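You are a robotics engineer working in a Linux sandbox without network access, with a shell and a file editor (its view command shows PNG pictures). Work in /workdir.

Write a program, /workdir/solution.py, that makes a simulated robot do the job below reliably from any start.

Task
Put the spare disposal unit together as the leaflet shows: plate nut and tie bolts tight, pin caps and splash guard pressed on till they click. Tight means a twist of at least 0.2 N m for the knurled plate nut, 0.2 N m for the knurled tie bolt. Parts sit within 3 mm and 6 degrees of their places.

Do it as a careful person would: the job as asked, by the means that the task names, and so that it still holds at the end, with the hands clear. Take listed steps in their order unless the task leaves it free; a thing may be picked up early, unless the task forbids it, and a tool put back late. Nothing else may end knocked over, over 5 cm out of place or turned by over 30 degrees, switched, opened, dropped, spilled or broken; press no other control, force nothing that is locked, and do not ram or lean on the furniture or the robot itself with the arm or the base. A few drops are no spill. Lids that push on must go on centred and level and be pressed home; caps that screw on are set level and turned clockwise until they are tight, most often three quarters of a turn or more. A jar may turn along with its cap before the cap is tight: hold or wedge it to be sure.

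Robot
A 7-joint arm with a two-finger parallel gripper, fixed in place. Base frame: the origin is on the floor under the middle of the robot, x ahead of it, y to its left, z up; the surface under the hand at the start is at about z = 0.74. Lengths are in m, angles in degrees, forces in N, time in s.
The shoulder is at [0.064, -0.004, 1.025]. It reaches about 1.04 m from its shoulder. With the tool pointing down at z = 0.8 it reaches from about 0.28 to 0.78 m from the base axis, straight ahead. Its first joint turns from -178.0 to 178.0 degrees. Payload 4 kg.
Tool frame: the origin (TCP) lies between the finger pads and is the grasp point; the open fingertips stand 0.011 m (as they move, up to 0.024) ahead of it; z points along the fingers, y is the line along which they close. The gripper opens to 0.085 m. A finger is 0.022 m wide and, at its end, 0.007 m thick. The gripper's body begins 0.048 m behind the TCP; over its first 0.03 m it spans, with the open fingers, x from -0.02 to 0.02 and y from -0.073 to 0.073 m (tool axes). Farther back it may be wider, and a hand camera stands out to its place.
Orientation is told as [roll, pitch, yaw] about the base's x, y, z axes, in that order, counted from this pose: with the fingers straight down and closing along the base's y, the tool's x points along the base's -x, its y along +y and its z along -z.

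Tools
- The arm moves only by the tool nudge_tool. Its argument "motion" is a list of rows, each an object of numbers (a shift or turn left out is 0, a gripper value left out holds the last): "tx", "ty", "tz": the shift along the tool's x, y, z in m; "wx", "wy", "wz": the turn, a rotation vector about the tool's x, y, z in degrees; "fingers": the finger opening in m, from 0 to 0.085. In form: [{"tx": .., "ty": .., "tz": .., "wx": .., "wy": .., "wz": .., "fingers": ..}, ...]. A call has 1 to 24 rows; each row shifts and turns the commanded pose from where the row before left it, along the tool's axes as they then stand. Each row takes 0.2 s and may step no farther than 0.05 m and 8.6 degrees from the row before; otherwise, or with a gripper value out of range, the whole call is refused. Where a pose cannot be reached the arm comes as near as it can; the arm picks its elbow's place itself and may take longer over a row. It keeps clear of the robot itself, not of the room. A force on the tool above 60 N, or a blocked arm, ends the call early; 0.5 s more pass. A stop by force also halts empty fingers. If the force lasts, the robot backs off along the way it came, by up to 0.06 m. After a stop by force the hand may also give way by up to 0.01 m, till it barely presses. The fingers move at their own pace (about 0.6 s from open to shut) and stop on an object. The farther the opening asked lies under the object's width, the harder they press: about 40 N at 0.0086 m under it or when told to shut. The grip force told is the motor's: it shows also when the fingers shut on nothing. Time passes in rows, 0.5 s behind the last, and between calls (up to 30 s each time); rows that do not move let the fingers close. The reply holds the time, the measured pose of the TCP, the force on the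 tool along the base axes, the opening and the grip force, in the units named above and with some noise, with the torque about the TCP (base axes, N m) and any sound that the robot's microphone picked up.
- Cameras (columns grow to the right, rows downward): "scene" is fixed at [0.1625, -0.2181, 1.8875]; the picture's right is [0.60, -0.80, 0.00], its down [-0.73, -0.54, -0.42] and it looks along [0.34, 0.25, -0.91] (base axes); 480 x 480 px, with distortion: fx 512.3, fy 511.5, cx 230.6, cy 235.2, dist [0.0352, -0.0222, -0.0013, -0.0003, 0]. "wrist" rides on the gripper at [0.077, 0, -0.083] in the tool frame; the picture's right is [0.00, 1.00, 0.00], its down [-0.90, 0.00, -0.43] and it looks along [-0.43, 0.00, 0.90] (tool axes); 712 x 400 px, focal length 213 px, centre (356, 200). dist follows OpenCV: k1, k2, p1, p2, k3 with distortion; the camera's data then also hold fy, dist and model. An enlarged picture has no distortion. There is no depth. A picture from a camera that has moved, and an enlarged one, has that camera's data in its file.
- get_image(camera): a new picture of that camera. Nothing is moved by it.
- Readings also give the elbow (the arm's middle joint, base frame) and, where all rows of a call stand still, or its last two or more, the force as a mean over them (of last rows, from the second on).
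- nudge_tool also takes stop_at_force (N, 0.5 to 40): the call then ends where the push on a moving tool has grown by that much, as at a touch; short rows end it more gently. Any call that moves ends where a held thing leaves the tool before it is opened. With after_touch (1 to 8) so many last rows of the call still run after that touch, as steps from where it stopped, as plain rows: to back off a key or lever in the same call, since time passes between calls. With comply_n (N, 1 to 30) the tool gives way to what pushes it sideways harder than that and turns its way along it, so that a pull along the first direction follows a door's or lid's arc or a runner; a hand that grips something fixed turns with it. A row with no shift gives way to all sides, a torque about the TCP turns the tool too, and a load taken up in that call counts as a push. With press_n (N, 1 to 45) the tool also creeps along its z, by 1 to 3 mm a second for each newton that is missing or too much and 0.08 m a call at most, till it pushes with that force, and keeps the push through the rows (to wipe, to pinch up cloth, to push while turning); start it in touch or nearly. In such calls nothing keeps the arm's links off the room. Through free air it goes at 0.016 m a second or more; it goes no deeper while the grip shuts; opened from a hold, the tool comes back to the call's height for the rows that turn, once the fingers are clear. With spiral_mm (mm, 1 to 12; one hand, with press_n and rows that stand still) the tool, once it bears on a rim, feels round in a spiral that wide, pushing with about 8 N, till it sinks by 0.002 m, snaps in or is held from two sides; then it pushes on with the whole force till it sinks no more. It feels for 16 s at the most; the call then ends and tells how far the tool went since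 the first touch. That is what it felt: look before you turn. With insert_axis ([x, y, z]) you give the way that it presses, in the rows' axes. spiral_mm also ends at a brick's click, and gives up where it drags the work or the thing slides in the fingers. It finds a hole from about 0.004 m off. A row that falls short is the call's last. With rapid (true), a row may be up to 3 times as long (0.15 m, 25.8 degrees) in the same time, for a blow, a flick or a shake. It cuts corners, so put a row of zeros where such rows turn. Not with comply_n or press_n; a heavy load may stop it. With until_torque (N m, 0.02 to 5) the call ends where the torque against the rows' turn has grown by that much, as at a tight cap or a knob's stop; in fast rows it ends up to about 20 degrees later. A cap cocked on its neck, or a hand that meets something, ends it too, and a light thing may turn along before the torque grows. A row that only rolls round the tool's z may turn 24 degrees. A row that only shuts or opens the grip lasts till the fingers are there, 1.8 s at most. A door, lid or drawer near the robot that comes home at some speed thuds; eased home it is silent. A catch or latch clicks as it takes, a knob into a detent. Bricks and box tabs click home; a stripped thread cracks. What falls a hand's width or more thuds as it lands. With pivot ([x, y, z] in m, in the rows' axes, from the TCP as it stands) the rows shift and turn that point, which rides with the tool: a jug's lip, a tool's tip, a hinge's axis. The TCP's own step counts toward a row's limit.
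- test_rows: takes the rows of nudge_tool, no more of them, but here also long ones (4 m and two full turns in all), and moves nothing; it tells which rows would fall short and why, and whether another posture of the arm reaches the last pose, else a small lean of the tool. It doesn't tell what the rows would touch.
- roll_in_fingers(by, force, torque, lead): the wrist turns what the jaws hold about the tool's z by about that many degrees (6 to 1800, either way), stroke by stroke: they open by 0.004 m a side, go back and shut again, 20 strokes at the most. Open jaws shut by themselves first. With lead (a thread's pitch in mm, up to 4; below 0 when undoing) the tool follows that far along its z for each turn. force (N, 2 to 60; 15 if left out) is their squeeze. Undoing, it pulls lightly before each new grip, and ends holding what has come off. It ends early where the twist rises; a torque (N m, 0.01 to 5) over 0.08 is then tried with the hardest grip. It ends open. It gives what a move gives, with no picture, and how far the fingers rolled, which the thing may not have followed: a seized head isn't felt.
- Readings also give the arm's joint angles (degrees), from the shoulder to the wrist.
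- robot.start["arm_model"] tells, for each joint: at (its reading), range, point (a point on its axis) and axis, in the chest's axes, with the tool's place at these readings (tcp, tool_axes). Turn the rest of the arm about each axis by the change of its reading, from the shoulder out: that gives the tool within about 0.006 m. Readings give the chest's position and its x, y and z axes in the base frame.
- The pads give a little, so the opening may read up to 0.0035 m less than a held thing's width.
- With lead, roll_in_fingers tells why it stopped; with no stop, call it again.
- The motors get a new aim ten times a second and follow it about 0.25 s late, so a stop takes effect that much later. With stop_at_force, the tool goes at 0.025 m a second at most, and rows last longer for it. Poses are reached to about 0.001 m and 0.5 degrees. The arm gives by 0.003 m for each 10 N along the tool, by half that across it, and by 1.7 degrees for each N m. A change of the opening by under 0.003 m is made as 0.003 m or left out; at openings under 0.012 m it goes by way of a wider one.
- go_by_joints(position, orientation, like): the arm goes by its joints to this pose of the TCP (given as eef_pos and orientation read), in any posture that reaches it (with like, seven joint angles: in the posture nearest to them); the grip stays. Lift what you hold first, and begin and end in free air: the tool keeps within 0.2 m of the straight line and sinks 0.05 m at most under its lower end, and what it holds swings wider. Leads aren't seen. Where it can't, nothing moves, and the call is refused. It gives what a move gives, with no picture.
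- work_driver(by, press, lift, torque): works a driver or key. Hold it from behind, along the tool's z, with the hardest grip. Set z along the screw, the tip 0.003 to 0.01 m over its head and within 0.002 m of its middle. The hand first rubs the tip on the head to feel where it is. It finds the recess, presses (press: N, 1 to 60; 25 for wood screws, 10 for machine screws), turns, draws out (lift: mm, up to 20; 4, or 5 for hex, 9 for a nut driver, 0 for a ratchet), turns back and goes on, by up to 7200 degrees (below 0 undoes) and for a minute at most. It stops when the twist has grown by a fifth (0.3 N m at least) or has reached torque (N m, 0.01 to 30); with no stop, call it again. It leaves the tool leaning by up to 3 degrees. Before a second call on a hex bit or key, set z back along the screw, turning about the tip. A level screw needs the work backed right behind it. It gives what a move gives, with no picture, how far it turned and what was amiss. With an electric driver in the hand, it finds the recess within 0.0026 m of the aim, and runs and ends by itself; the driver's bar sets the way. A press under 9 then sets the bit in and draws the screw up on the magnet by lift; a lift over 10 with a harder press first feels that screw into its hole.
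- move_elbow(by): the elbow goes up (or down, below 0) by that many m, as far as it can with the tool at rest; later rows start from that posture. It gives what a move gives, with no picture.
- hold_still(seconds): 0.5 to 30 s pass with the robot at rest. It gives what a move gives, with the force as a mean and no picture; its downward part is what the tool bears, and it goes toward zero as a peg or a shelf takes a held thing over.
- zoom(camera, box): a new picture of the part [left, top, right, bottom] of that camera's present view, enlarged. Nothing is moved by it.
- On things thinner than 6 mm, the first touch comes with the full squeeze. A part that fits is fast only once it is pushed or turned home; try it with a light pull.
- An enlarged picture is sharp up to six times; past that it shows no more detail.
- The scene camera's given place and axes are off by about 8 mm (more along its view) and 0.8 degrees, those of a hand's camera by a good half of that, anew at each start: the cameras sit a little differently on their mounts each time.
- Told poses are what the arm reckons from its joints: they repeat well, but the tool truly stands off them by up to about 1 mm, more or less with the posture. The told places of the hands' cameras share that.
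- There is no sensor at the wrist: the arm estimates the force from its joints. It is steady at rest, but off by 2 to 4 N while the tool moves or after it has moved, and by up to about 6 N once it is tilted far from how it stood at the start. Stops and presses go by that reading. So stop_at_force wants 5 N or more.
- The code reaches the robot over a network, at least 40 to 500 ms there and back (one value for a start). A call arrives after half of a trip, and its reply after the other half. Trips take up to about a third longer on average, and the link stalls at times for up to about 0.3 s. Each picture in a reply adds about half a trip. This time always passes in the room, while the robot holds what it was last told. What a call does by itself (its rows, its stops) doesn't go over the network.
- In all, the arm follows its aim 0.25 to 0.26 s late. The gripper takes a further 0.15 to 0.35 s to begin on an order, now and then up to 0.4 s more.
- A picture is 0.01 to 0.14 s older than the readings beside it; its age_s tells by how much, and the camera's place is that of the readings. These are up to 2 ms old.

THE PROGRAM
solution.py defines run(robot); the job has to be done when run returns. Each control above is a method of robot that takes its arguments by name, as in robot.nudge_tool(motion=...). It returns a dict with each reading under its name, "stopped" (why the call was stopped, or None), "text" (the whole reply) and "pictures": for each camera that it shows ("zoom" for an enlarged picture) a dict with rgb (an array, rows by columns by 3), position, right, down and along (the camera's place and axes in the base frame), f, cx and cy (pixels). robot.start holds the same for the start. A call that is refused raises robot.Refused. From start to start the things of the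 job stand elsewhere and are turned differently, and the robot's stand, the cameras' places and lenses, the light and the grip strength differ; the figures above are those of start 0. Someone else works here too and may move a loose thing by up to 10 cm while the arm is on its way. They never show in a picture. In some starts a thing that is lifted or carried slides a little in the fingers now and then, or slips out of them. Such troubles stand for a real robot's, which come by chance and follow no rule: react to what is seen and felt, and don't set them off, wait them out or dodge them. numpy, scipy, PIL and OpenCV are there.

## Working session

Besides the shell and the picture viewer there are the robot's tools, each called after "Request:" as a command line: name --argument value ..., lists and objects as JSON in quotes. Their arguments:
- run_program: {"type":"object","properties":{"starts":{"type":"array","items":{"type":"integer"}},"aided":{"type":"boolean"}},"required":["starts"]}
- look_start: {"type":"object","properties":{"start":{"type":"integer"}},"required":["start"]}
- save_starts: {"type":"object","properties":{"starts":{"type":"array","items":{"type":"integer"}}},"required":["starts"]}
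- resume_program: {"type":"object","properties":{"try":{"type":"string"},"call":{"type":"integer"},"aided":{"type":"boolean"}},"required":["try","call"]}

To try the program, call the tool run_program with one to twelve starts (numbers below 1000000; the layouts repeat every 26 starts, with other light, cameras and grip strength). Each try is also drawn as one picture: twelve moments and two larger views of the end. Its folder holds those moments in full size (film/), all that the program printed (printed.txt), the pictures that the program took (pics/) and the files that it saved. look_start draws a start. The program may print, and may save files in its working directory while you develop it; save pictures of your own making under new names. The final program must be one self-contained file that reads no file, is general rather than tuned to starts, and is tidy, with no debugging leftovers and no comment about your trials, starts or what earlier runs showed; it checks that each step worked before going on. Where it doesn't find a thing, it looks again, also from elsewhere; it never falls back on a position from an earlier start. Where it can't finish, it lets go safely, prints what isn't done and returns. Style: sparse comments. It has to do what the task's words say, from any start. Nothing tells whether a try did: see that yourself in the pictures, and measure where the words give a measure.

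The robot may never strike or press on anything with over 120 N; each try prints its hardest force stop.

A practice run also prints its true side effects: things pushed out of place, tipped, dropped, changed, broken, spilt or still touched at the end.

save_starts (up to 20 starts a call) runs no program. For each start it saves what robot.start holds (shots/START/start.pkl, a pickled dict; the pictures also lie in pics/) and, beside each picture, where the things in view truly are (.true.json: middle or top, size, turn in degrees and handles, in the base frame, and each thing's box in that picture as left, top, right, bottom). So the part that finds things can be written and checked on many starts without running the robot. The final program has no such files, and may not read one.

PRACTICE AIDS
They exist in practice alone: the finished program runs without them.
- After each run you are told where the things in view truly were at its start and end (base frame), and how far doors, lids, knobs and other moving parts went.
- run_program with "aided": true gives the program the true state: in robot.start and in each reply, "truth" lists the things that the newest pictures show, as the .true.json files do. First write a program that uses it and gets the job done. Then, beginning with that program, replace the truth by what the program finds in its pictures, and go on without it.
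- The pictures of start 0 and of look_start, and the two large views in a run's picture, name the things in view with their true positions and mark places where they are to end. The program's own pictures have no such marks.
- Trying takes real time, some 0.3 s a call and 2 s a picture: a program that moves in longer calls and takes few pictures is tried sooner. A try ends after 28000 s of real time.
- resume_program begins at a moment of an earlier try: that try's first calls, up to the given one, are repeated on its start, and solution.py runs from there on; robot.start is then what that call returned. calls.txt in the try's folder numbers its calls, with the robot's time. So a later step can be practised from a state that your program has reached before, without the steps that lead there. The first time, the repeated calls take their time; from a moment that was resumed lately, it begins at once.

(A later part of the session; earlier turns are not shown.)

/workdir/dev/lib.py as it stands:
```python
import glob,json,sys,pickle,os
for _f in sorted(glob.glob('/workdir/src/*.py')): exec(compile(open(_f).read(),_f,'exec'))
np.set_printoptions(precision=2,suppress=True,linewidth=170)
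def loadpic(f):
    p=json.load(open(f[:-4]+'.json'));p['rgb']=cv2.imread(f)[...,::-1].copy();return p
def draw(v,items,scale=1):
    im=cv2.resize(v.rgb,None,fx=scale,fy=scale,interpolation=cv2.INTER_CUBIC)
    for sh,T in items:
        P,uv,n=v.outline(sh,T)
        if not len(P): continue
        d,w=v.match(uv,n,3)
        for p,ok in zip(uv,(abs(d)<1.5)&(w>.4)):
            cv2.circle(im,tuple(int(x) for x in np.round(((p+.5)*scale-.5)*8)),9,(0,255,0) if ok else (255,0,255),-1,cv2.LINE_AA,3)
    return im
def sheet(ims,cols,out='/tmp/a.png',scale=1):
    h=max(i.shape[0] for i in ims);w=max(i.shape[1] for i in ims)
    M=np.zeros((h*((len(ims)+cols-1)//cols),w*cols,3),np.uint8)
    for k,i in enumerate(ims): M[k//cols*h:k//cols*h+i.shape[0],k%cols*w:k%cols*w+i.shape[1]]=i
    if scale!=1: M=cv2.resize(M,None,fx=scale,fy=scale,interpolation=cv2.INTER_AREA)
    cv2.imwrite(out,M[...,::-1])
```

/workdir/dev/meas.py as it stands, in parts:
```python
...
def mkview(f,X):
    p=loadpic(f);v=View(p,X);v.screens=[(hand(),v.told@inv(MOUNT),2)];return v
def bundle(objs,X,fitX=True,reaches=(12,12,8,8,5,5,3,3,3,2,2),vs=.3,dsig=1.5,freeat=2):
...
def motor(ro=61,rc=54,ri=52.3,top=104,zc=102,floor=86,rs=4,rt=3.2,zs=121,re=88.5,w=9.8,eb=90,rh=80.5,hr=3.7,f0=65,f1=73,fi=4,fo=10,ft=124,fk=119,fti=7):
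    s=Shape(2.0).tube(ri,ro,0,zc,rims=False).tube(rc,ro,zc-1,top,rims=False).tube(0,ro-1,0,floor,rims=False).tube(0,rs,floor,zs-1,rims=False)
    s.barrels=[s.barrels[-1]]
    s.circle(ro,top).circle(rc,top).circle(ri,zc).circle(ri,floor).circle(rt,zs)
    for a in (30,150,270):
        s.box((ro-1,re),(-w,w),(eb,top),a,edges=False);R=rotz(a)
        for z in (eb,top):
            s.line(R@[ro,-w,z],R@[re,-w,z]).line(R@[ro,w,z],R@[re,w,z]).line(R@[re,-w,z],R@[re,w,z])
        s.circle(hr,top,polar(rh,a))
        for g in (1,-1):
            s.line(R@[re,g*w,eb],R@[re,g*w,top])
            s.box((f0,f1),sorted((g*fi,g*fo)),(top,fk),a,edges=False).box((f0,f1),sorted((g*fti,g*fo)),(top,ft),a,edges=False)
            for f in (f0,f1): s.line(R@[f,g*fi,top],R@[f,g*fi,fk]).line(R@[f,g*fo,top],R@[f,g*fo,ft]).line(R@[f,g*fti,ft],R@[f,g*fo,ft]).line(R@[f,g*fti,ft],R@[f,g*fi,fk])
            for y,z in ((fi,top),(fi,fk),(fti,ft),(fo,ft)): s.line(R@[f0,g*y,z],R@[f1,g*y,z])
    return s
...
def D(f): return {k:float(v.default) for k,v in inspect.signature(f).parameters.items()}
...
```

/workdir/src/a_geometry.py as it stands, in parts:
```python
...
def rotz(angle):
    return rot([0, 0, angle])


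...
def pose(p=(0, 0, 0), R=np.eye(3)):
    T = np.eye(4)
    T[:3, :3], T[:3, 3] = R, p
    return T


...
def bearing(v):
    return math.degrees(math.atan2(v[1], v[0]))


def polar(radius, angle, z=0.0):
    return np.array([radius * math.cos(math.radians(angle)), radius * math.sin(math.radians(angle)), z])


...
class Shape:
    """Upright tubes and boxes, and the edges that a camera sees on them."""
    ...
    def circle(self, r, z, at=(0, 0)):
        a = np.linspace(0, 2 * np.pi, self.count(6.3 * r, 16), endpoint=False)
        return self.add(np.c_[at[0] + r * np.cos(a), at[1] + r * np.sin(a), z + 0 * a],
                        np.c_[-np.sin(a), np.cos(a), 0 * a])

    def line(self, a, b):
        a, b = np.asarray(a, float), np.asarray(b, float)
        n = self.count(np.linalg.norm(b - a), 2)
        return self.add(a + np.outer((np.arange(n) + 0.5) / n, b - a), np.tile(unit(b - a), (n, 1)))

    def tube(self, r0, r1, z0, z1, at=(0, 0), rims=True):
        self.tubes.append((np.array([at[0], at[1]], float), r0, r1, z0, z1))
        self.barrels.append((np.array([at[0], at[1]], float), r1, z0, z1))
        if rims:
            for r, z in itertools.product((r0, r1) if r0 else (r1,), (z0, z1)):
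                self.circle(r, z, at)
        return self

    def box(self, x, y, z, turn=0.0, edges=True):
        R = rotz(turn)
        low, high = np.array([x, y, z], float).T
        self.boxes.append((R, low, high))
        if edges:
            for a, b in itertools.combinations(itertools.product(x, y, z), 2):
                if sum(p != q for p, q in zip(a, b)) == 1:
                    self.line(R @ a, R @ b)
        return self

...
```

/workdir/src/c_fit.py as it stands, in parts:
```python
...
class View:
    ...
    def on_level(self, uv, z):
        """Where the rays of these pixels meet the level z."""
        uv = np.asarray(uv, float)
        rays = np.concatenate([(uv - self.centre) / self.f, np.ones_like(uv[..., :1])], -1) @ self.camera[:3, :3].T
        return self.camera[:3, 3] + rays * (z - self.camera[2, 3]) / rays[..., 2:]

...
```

View /tmp/a.png

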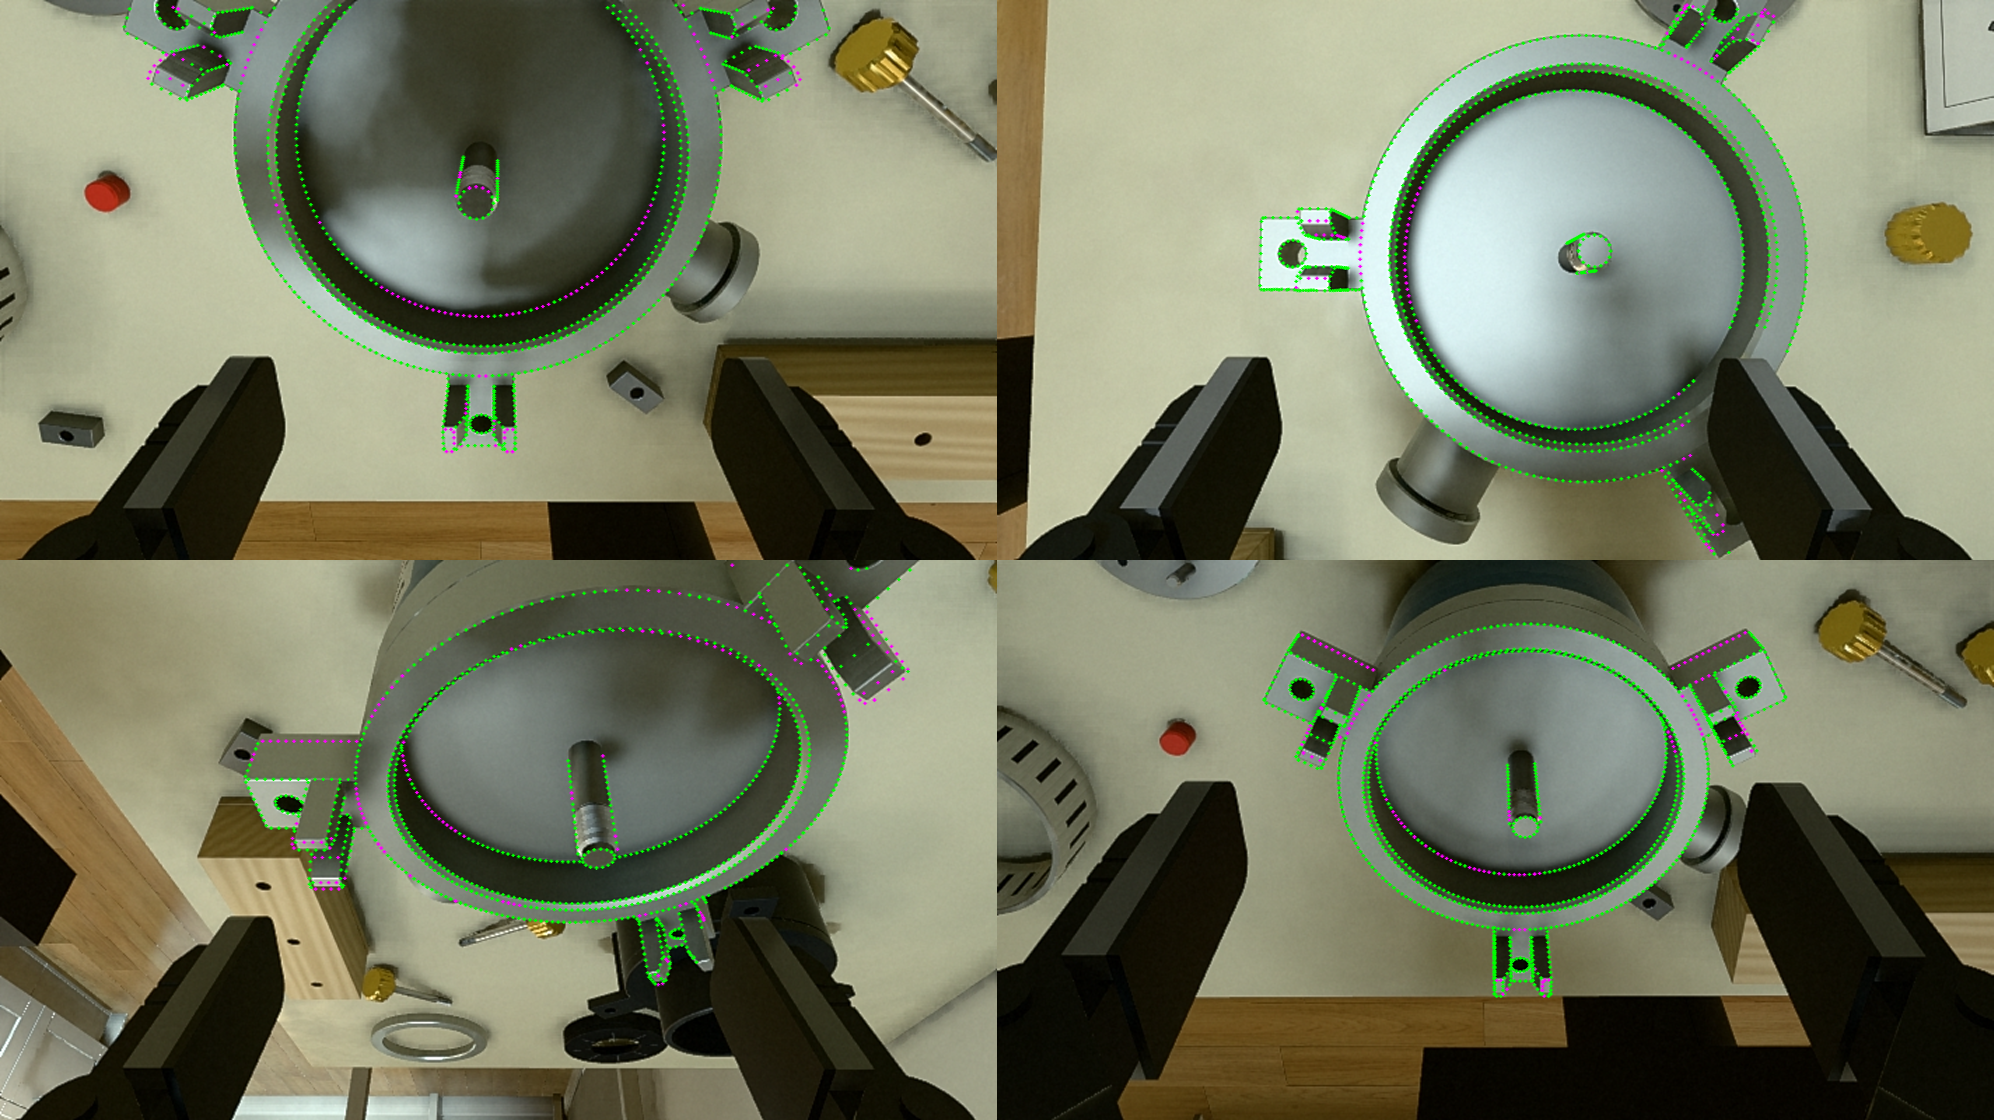

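```bash
cd /workdir/dev; sed -i 's/Shape(2.0)/Shape(2.0137)/' meas.py; python3 meas.py | tail -2; cat > meas2.py <<'E'
from meas import *
X=np.load('X0.npy')
def seal(ro=15,ri=5.3,rc=6.1,h=8,zc=7.2):
    s=Shape(1.013).tube(ri,ro,0,zc,rims=False).tube(rc,ro,0,h,rims=False)
    return s.circle(ro,0).circle(ro,h).circle(rc,h).circle(ri,zc).circle(ri,h-zc)
def plate(ro=45,t=4,rh=13,zh=14,ri=5.3,rc=6.2,pp=31,pr=3,ph=22,pt=2.2,dr=36,dd=2,da=20):
    s=Shape(1.513).tube(ri,ro,0,t,rims=False).tube(rc,rh,t-1,zh,rims=False).circle(ro,0).circle(ro,t).circle(rh,t).circle(rh,zh).circle(rc,zh)
    for g in (0,180):
        s.tube(0,pr,t,ph-.8,polar(pp,g),rims=False).circle(pt,ph,polar(pp,g))
        for k in range(-2,3): s.circle(dd,t,polar(dr,g+90+k*da))
    return s
def lug(x=6.5,y=13.5,h=10,r=3.5): return Shape(.813).box((-x,x),(-y,y),(0,h)).circle(r,h)
def ring(ro=51.5,ri=48,h=35): return Shape(2.013).tube(ri,ro,0,h)
def gasket(ro=62,ri=53,h=6): return Shape(2.013).tube(ri,ro,0,h)
def hopper(ro=62,ri=53,zs=58,rn=42,ni=37,h=86,re=91,w=11,eb=52,rh=80.5,hr=3.7,rr=73,rw=3,rb=0):
    s=Shape(2.013).tube(ri,ro,0,zs-4,rims=False).tube(ni,ro,zs-5,zs,rims=False).tube(ni,rn,zs-1,h,rims=False).circle(ro,0).circle(ro,zs).circle(rn,zs).circle(rn,h).circle(ni,h)
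    for a in (30,150,270):
        s.box((ro-1,re),(-w,w),(eb,zs),a).circle(hr,zs,polar(rh,a)).box((ro-1,rr),(-rw,rw),(rb,eb),a)
    return s
def mring(ro=56,ri=43,rc=44.5,h=9,zc=7.5):
    s=Shape(2.013).tube(ri,ro,h-zc,zc,rims=False).tube(rc,ro,0,h,rims=False)
    return s.circle(ro,0).circle(ro,h).circle(rc,h).circle(ri,zc).circle(ri,h-zc)
def nut(r=12.7,zc=18,rt=11,h=20): return Shape(.813).tube(0,r,0,zc).tube(0,rt,1,h,rims=False).circle(rt,h)
def guard(ro=48.5,ri=21,h=16): return Shape(2.013).tube(ri,ro,0,h,rims=False).circle(ro,0).circle(ro,h).circle(ri,h)
def cap(r=7,zc=10,rt=6,h=11): return Shape(.613).tube(0,r,0,zc).tube(0,rt,1,h,rims=False).circle(rt,h)
def bolt(rs=3,zc=66,rc=7,zh=74,rh=12.3,h=88,rt=2,zt=1): return Shape(1.013).tube(0,rs,zt,zc,rims=False).tube(0,rc,zc,zh).tube(0,rh,zh,h).circle(rt,0)
def O(make,p,yaw,fs,**k): return dict(make=make,dims=D(make),T=pose(p,rotz(yaw)),views=[mkview(f,X) for f in fs],**{'sig':[5,5,.002,1e-6,1e-6,.1],**k})
def lying(c,az): 
    R=rotz(az)@rot([0,82.6,0]);return pose(np.array(c)-R[:,2]*44,R)
obs=[O(seal,[337,489,740],0,F4[8:10]),O(plate,[603,298,740],-171,F4[10:12]),O(lug,[382,75,740],-40,F4[13:15]),O(ring,[451,419,740],0,F4[17:20]),
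O(gasket,[605,460,752],0,F5[0:2]),O(hopper,np.array([637,-54,740])+polar(14.5,-172+90),-172,F5[2:7]),O(mring,[435,-316,740],0,F5[7:10]),O(nut,[691,164,740],0,F5[10:12]),
O(guard,[613,-303,740],0,F5[13:16]),O(cap,[486,315,740],0,F5[16:19]),O(bolt,[0,0,0],0,F5[19:22],sig=[5,5,.3,.03,.03,.1])]
v=obs[-1]['views'][0]
h=v.on_level([(1565-1407)/.66,(1130-1056)/.66],752);t=v.on_level([(1715-1407)/.66,(1238-1056)/.66],743)
obs[-1]['T']=lying([506,-93,748],bearing(h-t))
for o in obs:
    bundle([o],X,False,reaches=(16,14,12,12,8,8,5,5,3,3,3,2,2),freeat=1,dsig=.7)
ims=[]
for o in obs:
    for v in o['views'][1:2]+(o['views'][3:4] if o['make']==hopper else []): ims.append(draw(v,[(o['make'](**o['dims']),o['T'])],1.15)[:,150:-150])
sheet(ims,4)
E
python3 meas2.py | grep -v '^X'
```

```text
X [-0.72  2.26  1.09] [ 0.26  0.19 -0.31] res 0.21 offs [0.37 0.24 0.21]
motor [524.5  149.92 739.76] [ -0.   -0.  -89.9] ro=61.40(0.08) rc=53.35(0.07) ri=51.89(0.06) top=104.00(0.00) zc=102.33(0.07) floor=85.39(0.09) rs=4.89(0.05) rt=3.97(0.06) zs=120.99(0.15) re=88.70(0.12) w=9.80(0.04) eb=87.13(0.16) rh=79.86(0.11) hr=3.68(0.05) f0=64.58(0.08) f1=71.87(0.09) fi=3.76(0.04) fo=9.84(0.03) ft=122.73(0.09) fk=117.87(0.23) fti=6.18(0.06)
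seal [336.2 488.5 740. ] [ 0. -0. -0.] ro=14.92(0.03) ri=5.33(0.04) rc=6.20(0.09) h=6.68(0.16) zc=6.27(0.15)
plate [602.17 297.8  740.  ] [  -0.     -0.   -171.23] ro=44.42(0.09) t=2.68(0.28) rh=14.00(0.06) zh=14.00(0.31) ri=5.30(0.70) rc=6.32(0.11) pp=30.97(0.10) pr=2.93(0.08) ph=20.54(0.34) pt=2.13(0.08) dr=36.01(0.08) dd=1.98(0.04) da=19.99(0.06)
lug [381.73  74.85 740.  ] [ -0.     0.   -39.92] x=6.40(0.03) y=13.30(0.04) h=9.47(0.15) r=3.48(0.06)
ring [449.93 418.93 740.  ] [-0. -0.  0.] ro=50.56(0.06) ri=47.62(0.06) h=34.75(0.11)
gasket [604.21 459.31 752.  ] [-0. -0. -0.] ro=61.78(0.09) ri=51.82(0.07) h=4.22(0.14)
hopper [638.27 -69.17 740.  ] [   0.     -0.   -171.73] ro=60.71(0.06) ri=53.00(0.70) zs=52.41(0.14) rn=42.73(0.06) ni=38.14(0.07) h=84.42(0.13) re=90.63(0.11) w=10.68(0.06) eb=52.42(0.17) rh=79.91(0.70) hr=3.84(0.70) rr=70.72(0.12) rw=2.26(0.20) rb=-0.15(0.36)
mring [ 434.91 -315.42  740.  ] [-0.  0.  0.] ro=55.26(0.08) ri=44.27(0.06) rc=44.37(0.08) h=8.76(0.17) zc=8.99(0.13)
nut [690.29 164.26 740.  ] [-0. -0.  0.] r=13.03(0.04) zc=15.92(0.27) rt=10.77(0.05) h=18.93(0.27)
guard [ 612.55 -302.55  740.  ] [-0. -0.  0.] ro=48.27(0.07) ri=22.26(0.11) h=14.57(0.16)
cap [485.26 314.73 740.  ] [ 0. -0. -0.] r=6.95(0.02) zc=9.32(0.13) rt=6.94(0.03) h=9.32(0.13)
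bolt [ 474.02 -123.16  740.59] [-31.15  77.62  35.89] rs=2.21(0.05) zc=69.07(0.21) rc=6.91(0.13) zh=75.08(0.20) rh=12.30(0.08) h=87.71(0.21) rt=2.35(0.33) zt=1.00(0.70)
```

View /tmp/a.png

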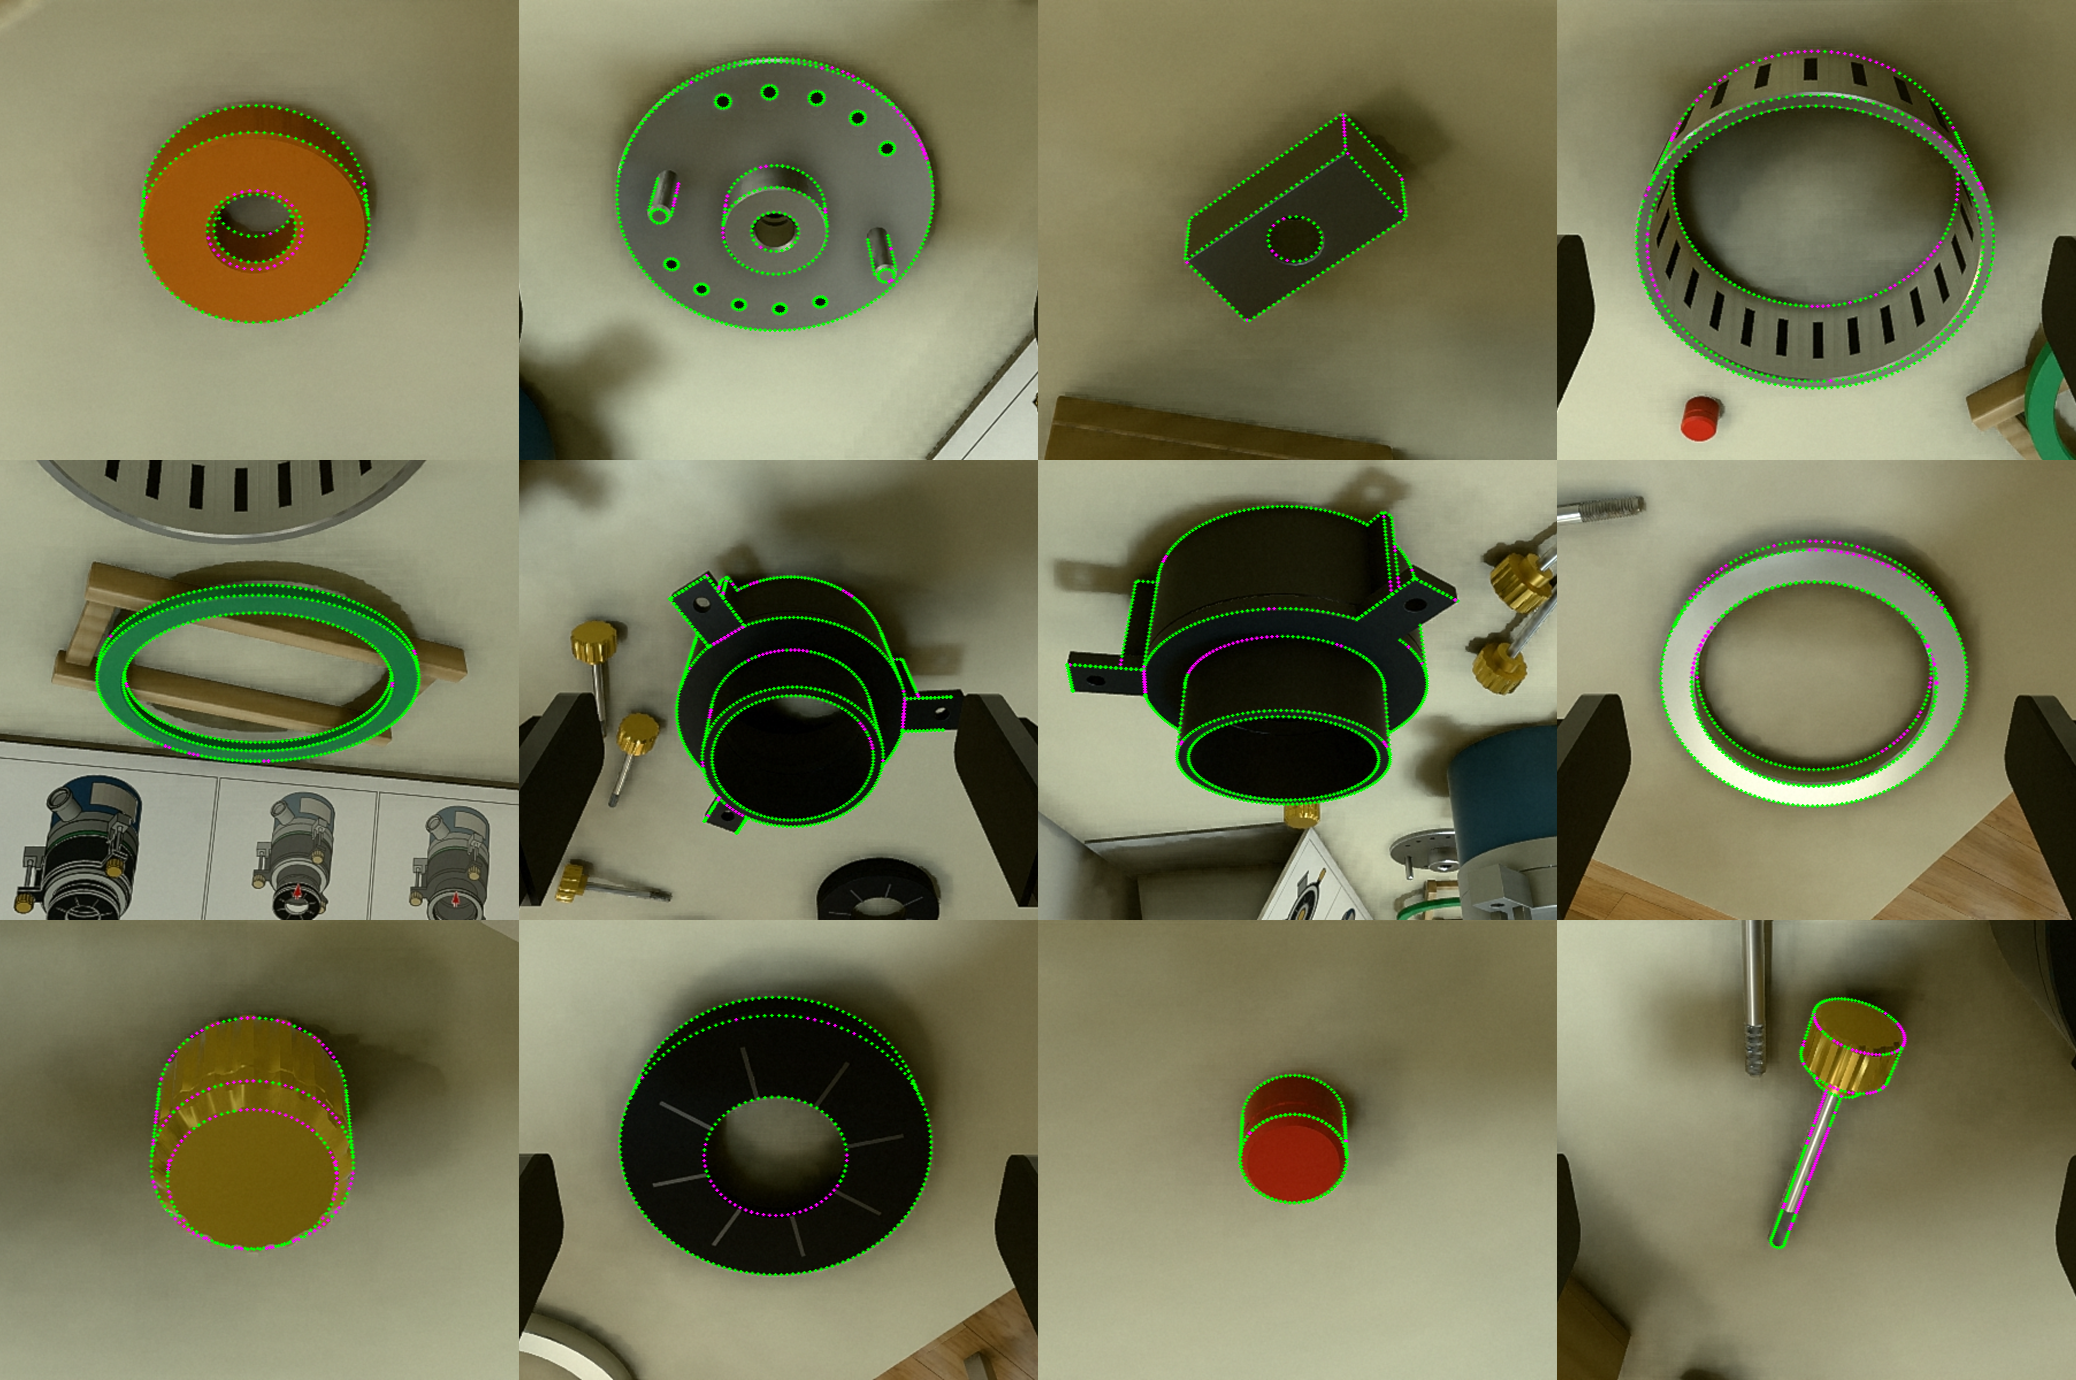

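```bash
cd /workdir/dev; python3 - <<'E'
s=open('../src/a_geometry.py').read()
s=s.replace('''    def box(self, x, y, z''','''    def bevelled(self, r0, r1, z0, z1, inner=0.0, outer=0.0):
        """A tube whose inner and outer edges are chamfered."""
        self.tube(r0 + inner, r1, z0 + outer, z1 - outer, rims=False)
        self.tubes.append((np.zeros(2), r0 + inner, r1 - outer, z0, z1))
        self.tubes.append((np.zeros(2), r0, r1 - outer, z0 + inner, z1 - inner))
        rims = {(r1, z0 + outer), (r1, z1 - outer), (r1 - outer, z1)}
        if r0:
            rims |= {(r0, z0 + inner), (r0, z1 - inner), (r0 + inner, z1)}
        for r, z in sorted(rims):
            self.circle(r, z)
        return self

    def box(self, x, y, z''')
open('../src/a_geometry.py','w').write(s)
s=open('meas2.py').read()
i=s.index('def O(')
s=s[:i]+'''
def seal(ro=15,ri=5.3,h=8,bi=1,bo=.5): return Shape(1.013).bevelled(ri,ro,0,h,bi,bo)
def ring(ro=51.3,ri=47.3,h=35,bi=.5,bo=.8,s0=8,s1=27,sw=2,sa=0.):
    s=Shape(2.013).bevelled(ri,ro,0,h,bi,bo)
    for a in range(0,360,15):
        R=rotz(a+sa)
        for r in (ro+.1,ri-.2):
            s.line(R@[r,-sw,s0],R@[r,-sw,s1]).line(R@[r,sw,s0],R@[r,sw,s1]).line(R@[r,-sw,s0],R@[r,sw,s0]).line(R@[r,-sw,s1],R@[r,sw,s1])
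    return s
def gasket(ro=62,ri=52,h=6,bi=.5,bo=.5): return Shape(2.013).bevelled(ri,ro,0,h,bi,bo)
def mring(ro=56,ri=43.6,h=9,bi=1,bo=.8): return Shape(2.013).bevelled(ri,ro,0,h,bi,bo)
def cap(r=7,h=11,bo=1): return Shape(.613).bevelled(0,r,0,h,0,bo)
def guard(ro=48.5,ri=21,h=16,bo=.8,bi=.5,l0=22,l1=39,lw=.6,zi=11):
    s=Shape(2.013).bevelled(0,ro,0,h,0,bo);s.tubes=[(a,43,*b) for a,_,*b in s.tubes];s.tube(ri,44,zi,h,rims=False).circle(ri,h).circle(ri,zi)
    for a in range(0,360,45):
        R=rotz(a);s.line(R@[l0,lw,h],R@[l1,lw,h]).line(R@[l0,-lw,h],R@[l1,-lw,h]).line(R@[l1,lw,h],R@[l1,-lw,h])
    return s
def hopper(ro=61,ri=53,zs=57,rn=43,ni=38,h=86,re=91,w=11,eb=51,rh=80,hr=3.9,rr=71,rw=3,bo=.8,bi=.5):
    s=Shape(2.013).tube(ri,ro,0,zs-4,rims=False).tube(ni,ro,zs-5,zs,rims=False).bevelled(ni,rn,zs-3,h,bi,bo).circle(ro,0).circle(ro,zs).circle(rn,zs)
    for a in (30,150,270):
        s.box((ro-1,re),(-w,w),(eb,zs),a).circle(hr,zs,polar(rh,a)).box((ro-1,rr),(-rw,rw),(0,eb),a)
    return s
'''+s[i:]
s=s.replace("[5,5,.002,1e-6,1e-6,.1]","[5,5,.2,1e-6,1e-6,.1]").replace("O(guard,[613,-303,740],0","O(guard,[613,-303,740],148").replace("[451,419,740],0","[451,419,740],179")
s=s.replace("for o in obs:\n    bundle([o],X,False,reaches=(16,14,12,12,8,8,5,5,3,3,3,2,2),freeat=1,dsig=.7)","for o in obs:\n    o['fixed']=['sa','l0']\n    bundle([o],X,False,reaches=(12,8,6,5,5,4,3,3,3,2,2),freeat=3,dsig=.25)")
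s=s[:s.index('ims=[]')]+'''
sheet([draw(v,[(o['make'](**o['dims']),o['T'])],1.6)[:,200:-200] for o,v in [(obs[3],obs[3]['views'][2]),(obs[5],obs[5]['views'][3]),(obs[8],obs[8]['views'][2]),(obs[10],obs[10]['views'][0])]],2)
'''
open('meas3.py','w').write(s)
E
python3 meas3.py | grep -v '^X'
```

```text
seal [336.23 488.48 739.06] [ 0.  0. -0.] ro=14.95(0.03) ri=5.33(0.04) h=7.94(0.12) bi=1.01(0.05) bo=0.60(0.04)
plate [602.22 297.73 738.8 ] [  -0.      0.   -171.23] ro=44.49(0.08) t=3.53(0.17) rh=13.92(0.07) zh=14.46(0.19) ri=5.30(0.25) rc=6.22(0.12) pp=31.01(0.09) pr=2.93(0.08) ph=21.58(0.20) pt=2.14(0.08) dr=36.07(0.08) dd=1.98(0.04) da=19.99(0.06)
lug [381.76  74.69 739.02] [ -0.    0.  -39.9] x=6.42(0.03) y=13.36(0.04) h=9.59(0.13) r=3.50(0.06)
ring [450.03 419.1  738.45] [  0.    0.  179.4] ro=51.35(0.06) ri=47.44(0.05) h=35.05(0.09) bi=0.56(0.04) bo=0.62(0.05) s0=9.08(0.13) s1=26.10(0.12) sw=1.78(0.03) sa=0.00(0.00)
gasket [604.42 459.34 751.3 ] [-0. -0. -0.] ro=61.85(0.08) ri=51.89(0.07) h=4.35(0.12) bi=0.04(0.06) bo=-0.10(0.07)
hopper [638.35 -69.16 739.11] [   0.     -0.   -171.72] ro=60.56(0.06) ri=53.00(0.25) zs=53.39(0.12) rn=42.80(0.05) ni=38.13(0.06) h=85.16(0.11) re=90.62(0.11) w=10.68(0.06) eb=52.98(0.15) rh=79.93(0.13) hr=3.84(0.10) rr=70.80(0.11) rw=2.16(0.15) bo=0.18(0.07) bi=0.00(0.06)
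mring [ 434.92 -315.64  738.88] [ 0.  0. -0.] ro=55.40(0.07) ri=43.56(0.06) h=9.07(0.12) bi=1.02(0.06) bo=-0.01(0.06)
nut [690.36 164.24 739.02] [-0. -0.  0.] r=12.97(0.04) zc=17.24(0.16) rt=10.91(0.05) h=19.66(0.16)
guard [ 612.59 -302.73  738.93] [ -0.     0.   147.73] ro=48.31(0.07) ri=22.13(0.08) h=15.83(0.13) bo=0.41(0.07) bi=0.50(0.25) l0=22.00(0.00) l1=40.09(0.12) lw=0.72(0.05) zi=11.27(0.18)
cap [485.33 314.65 738.52] [-0. -0. -0.] r=6.96(0.02) h=11.40(0.11) bo=0.97(0.04)
bolt [ 474.01 -122.14  741.82] [-31.09  78.28  35.43] rs=2.81(0.05) zc=65.88(0.18) rc=6.95(0.11) zh=74.13(0.15) rh=12.35(0.07) h=86.74(0.15) rt=1.96(0.21) zt=1.00(0.25)
```

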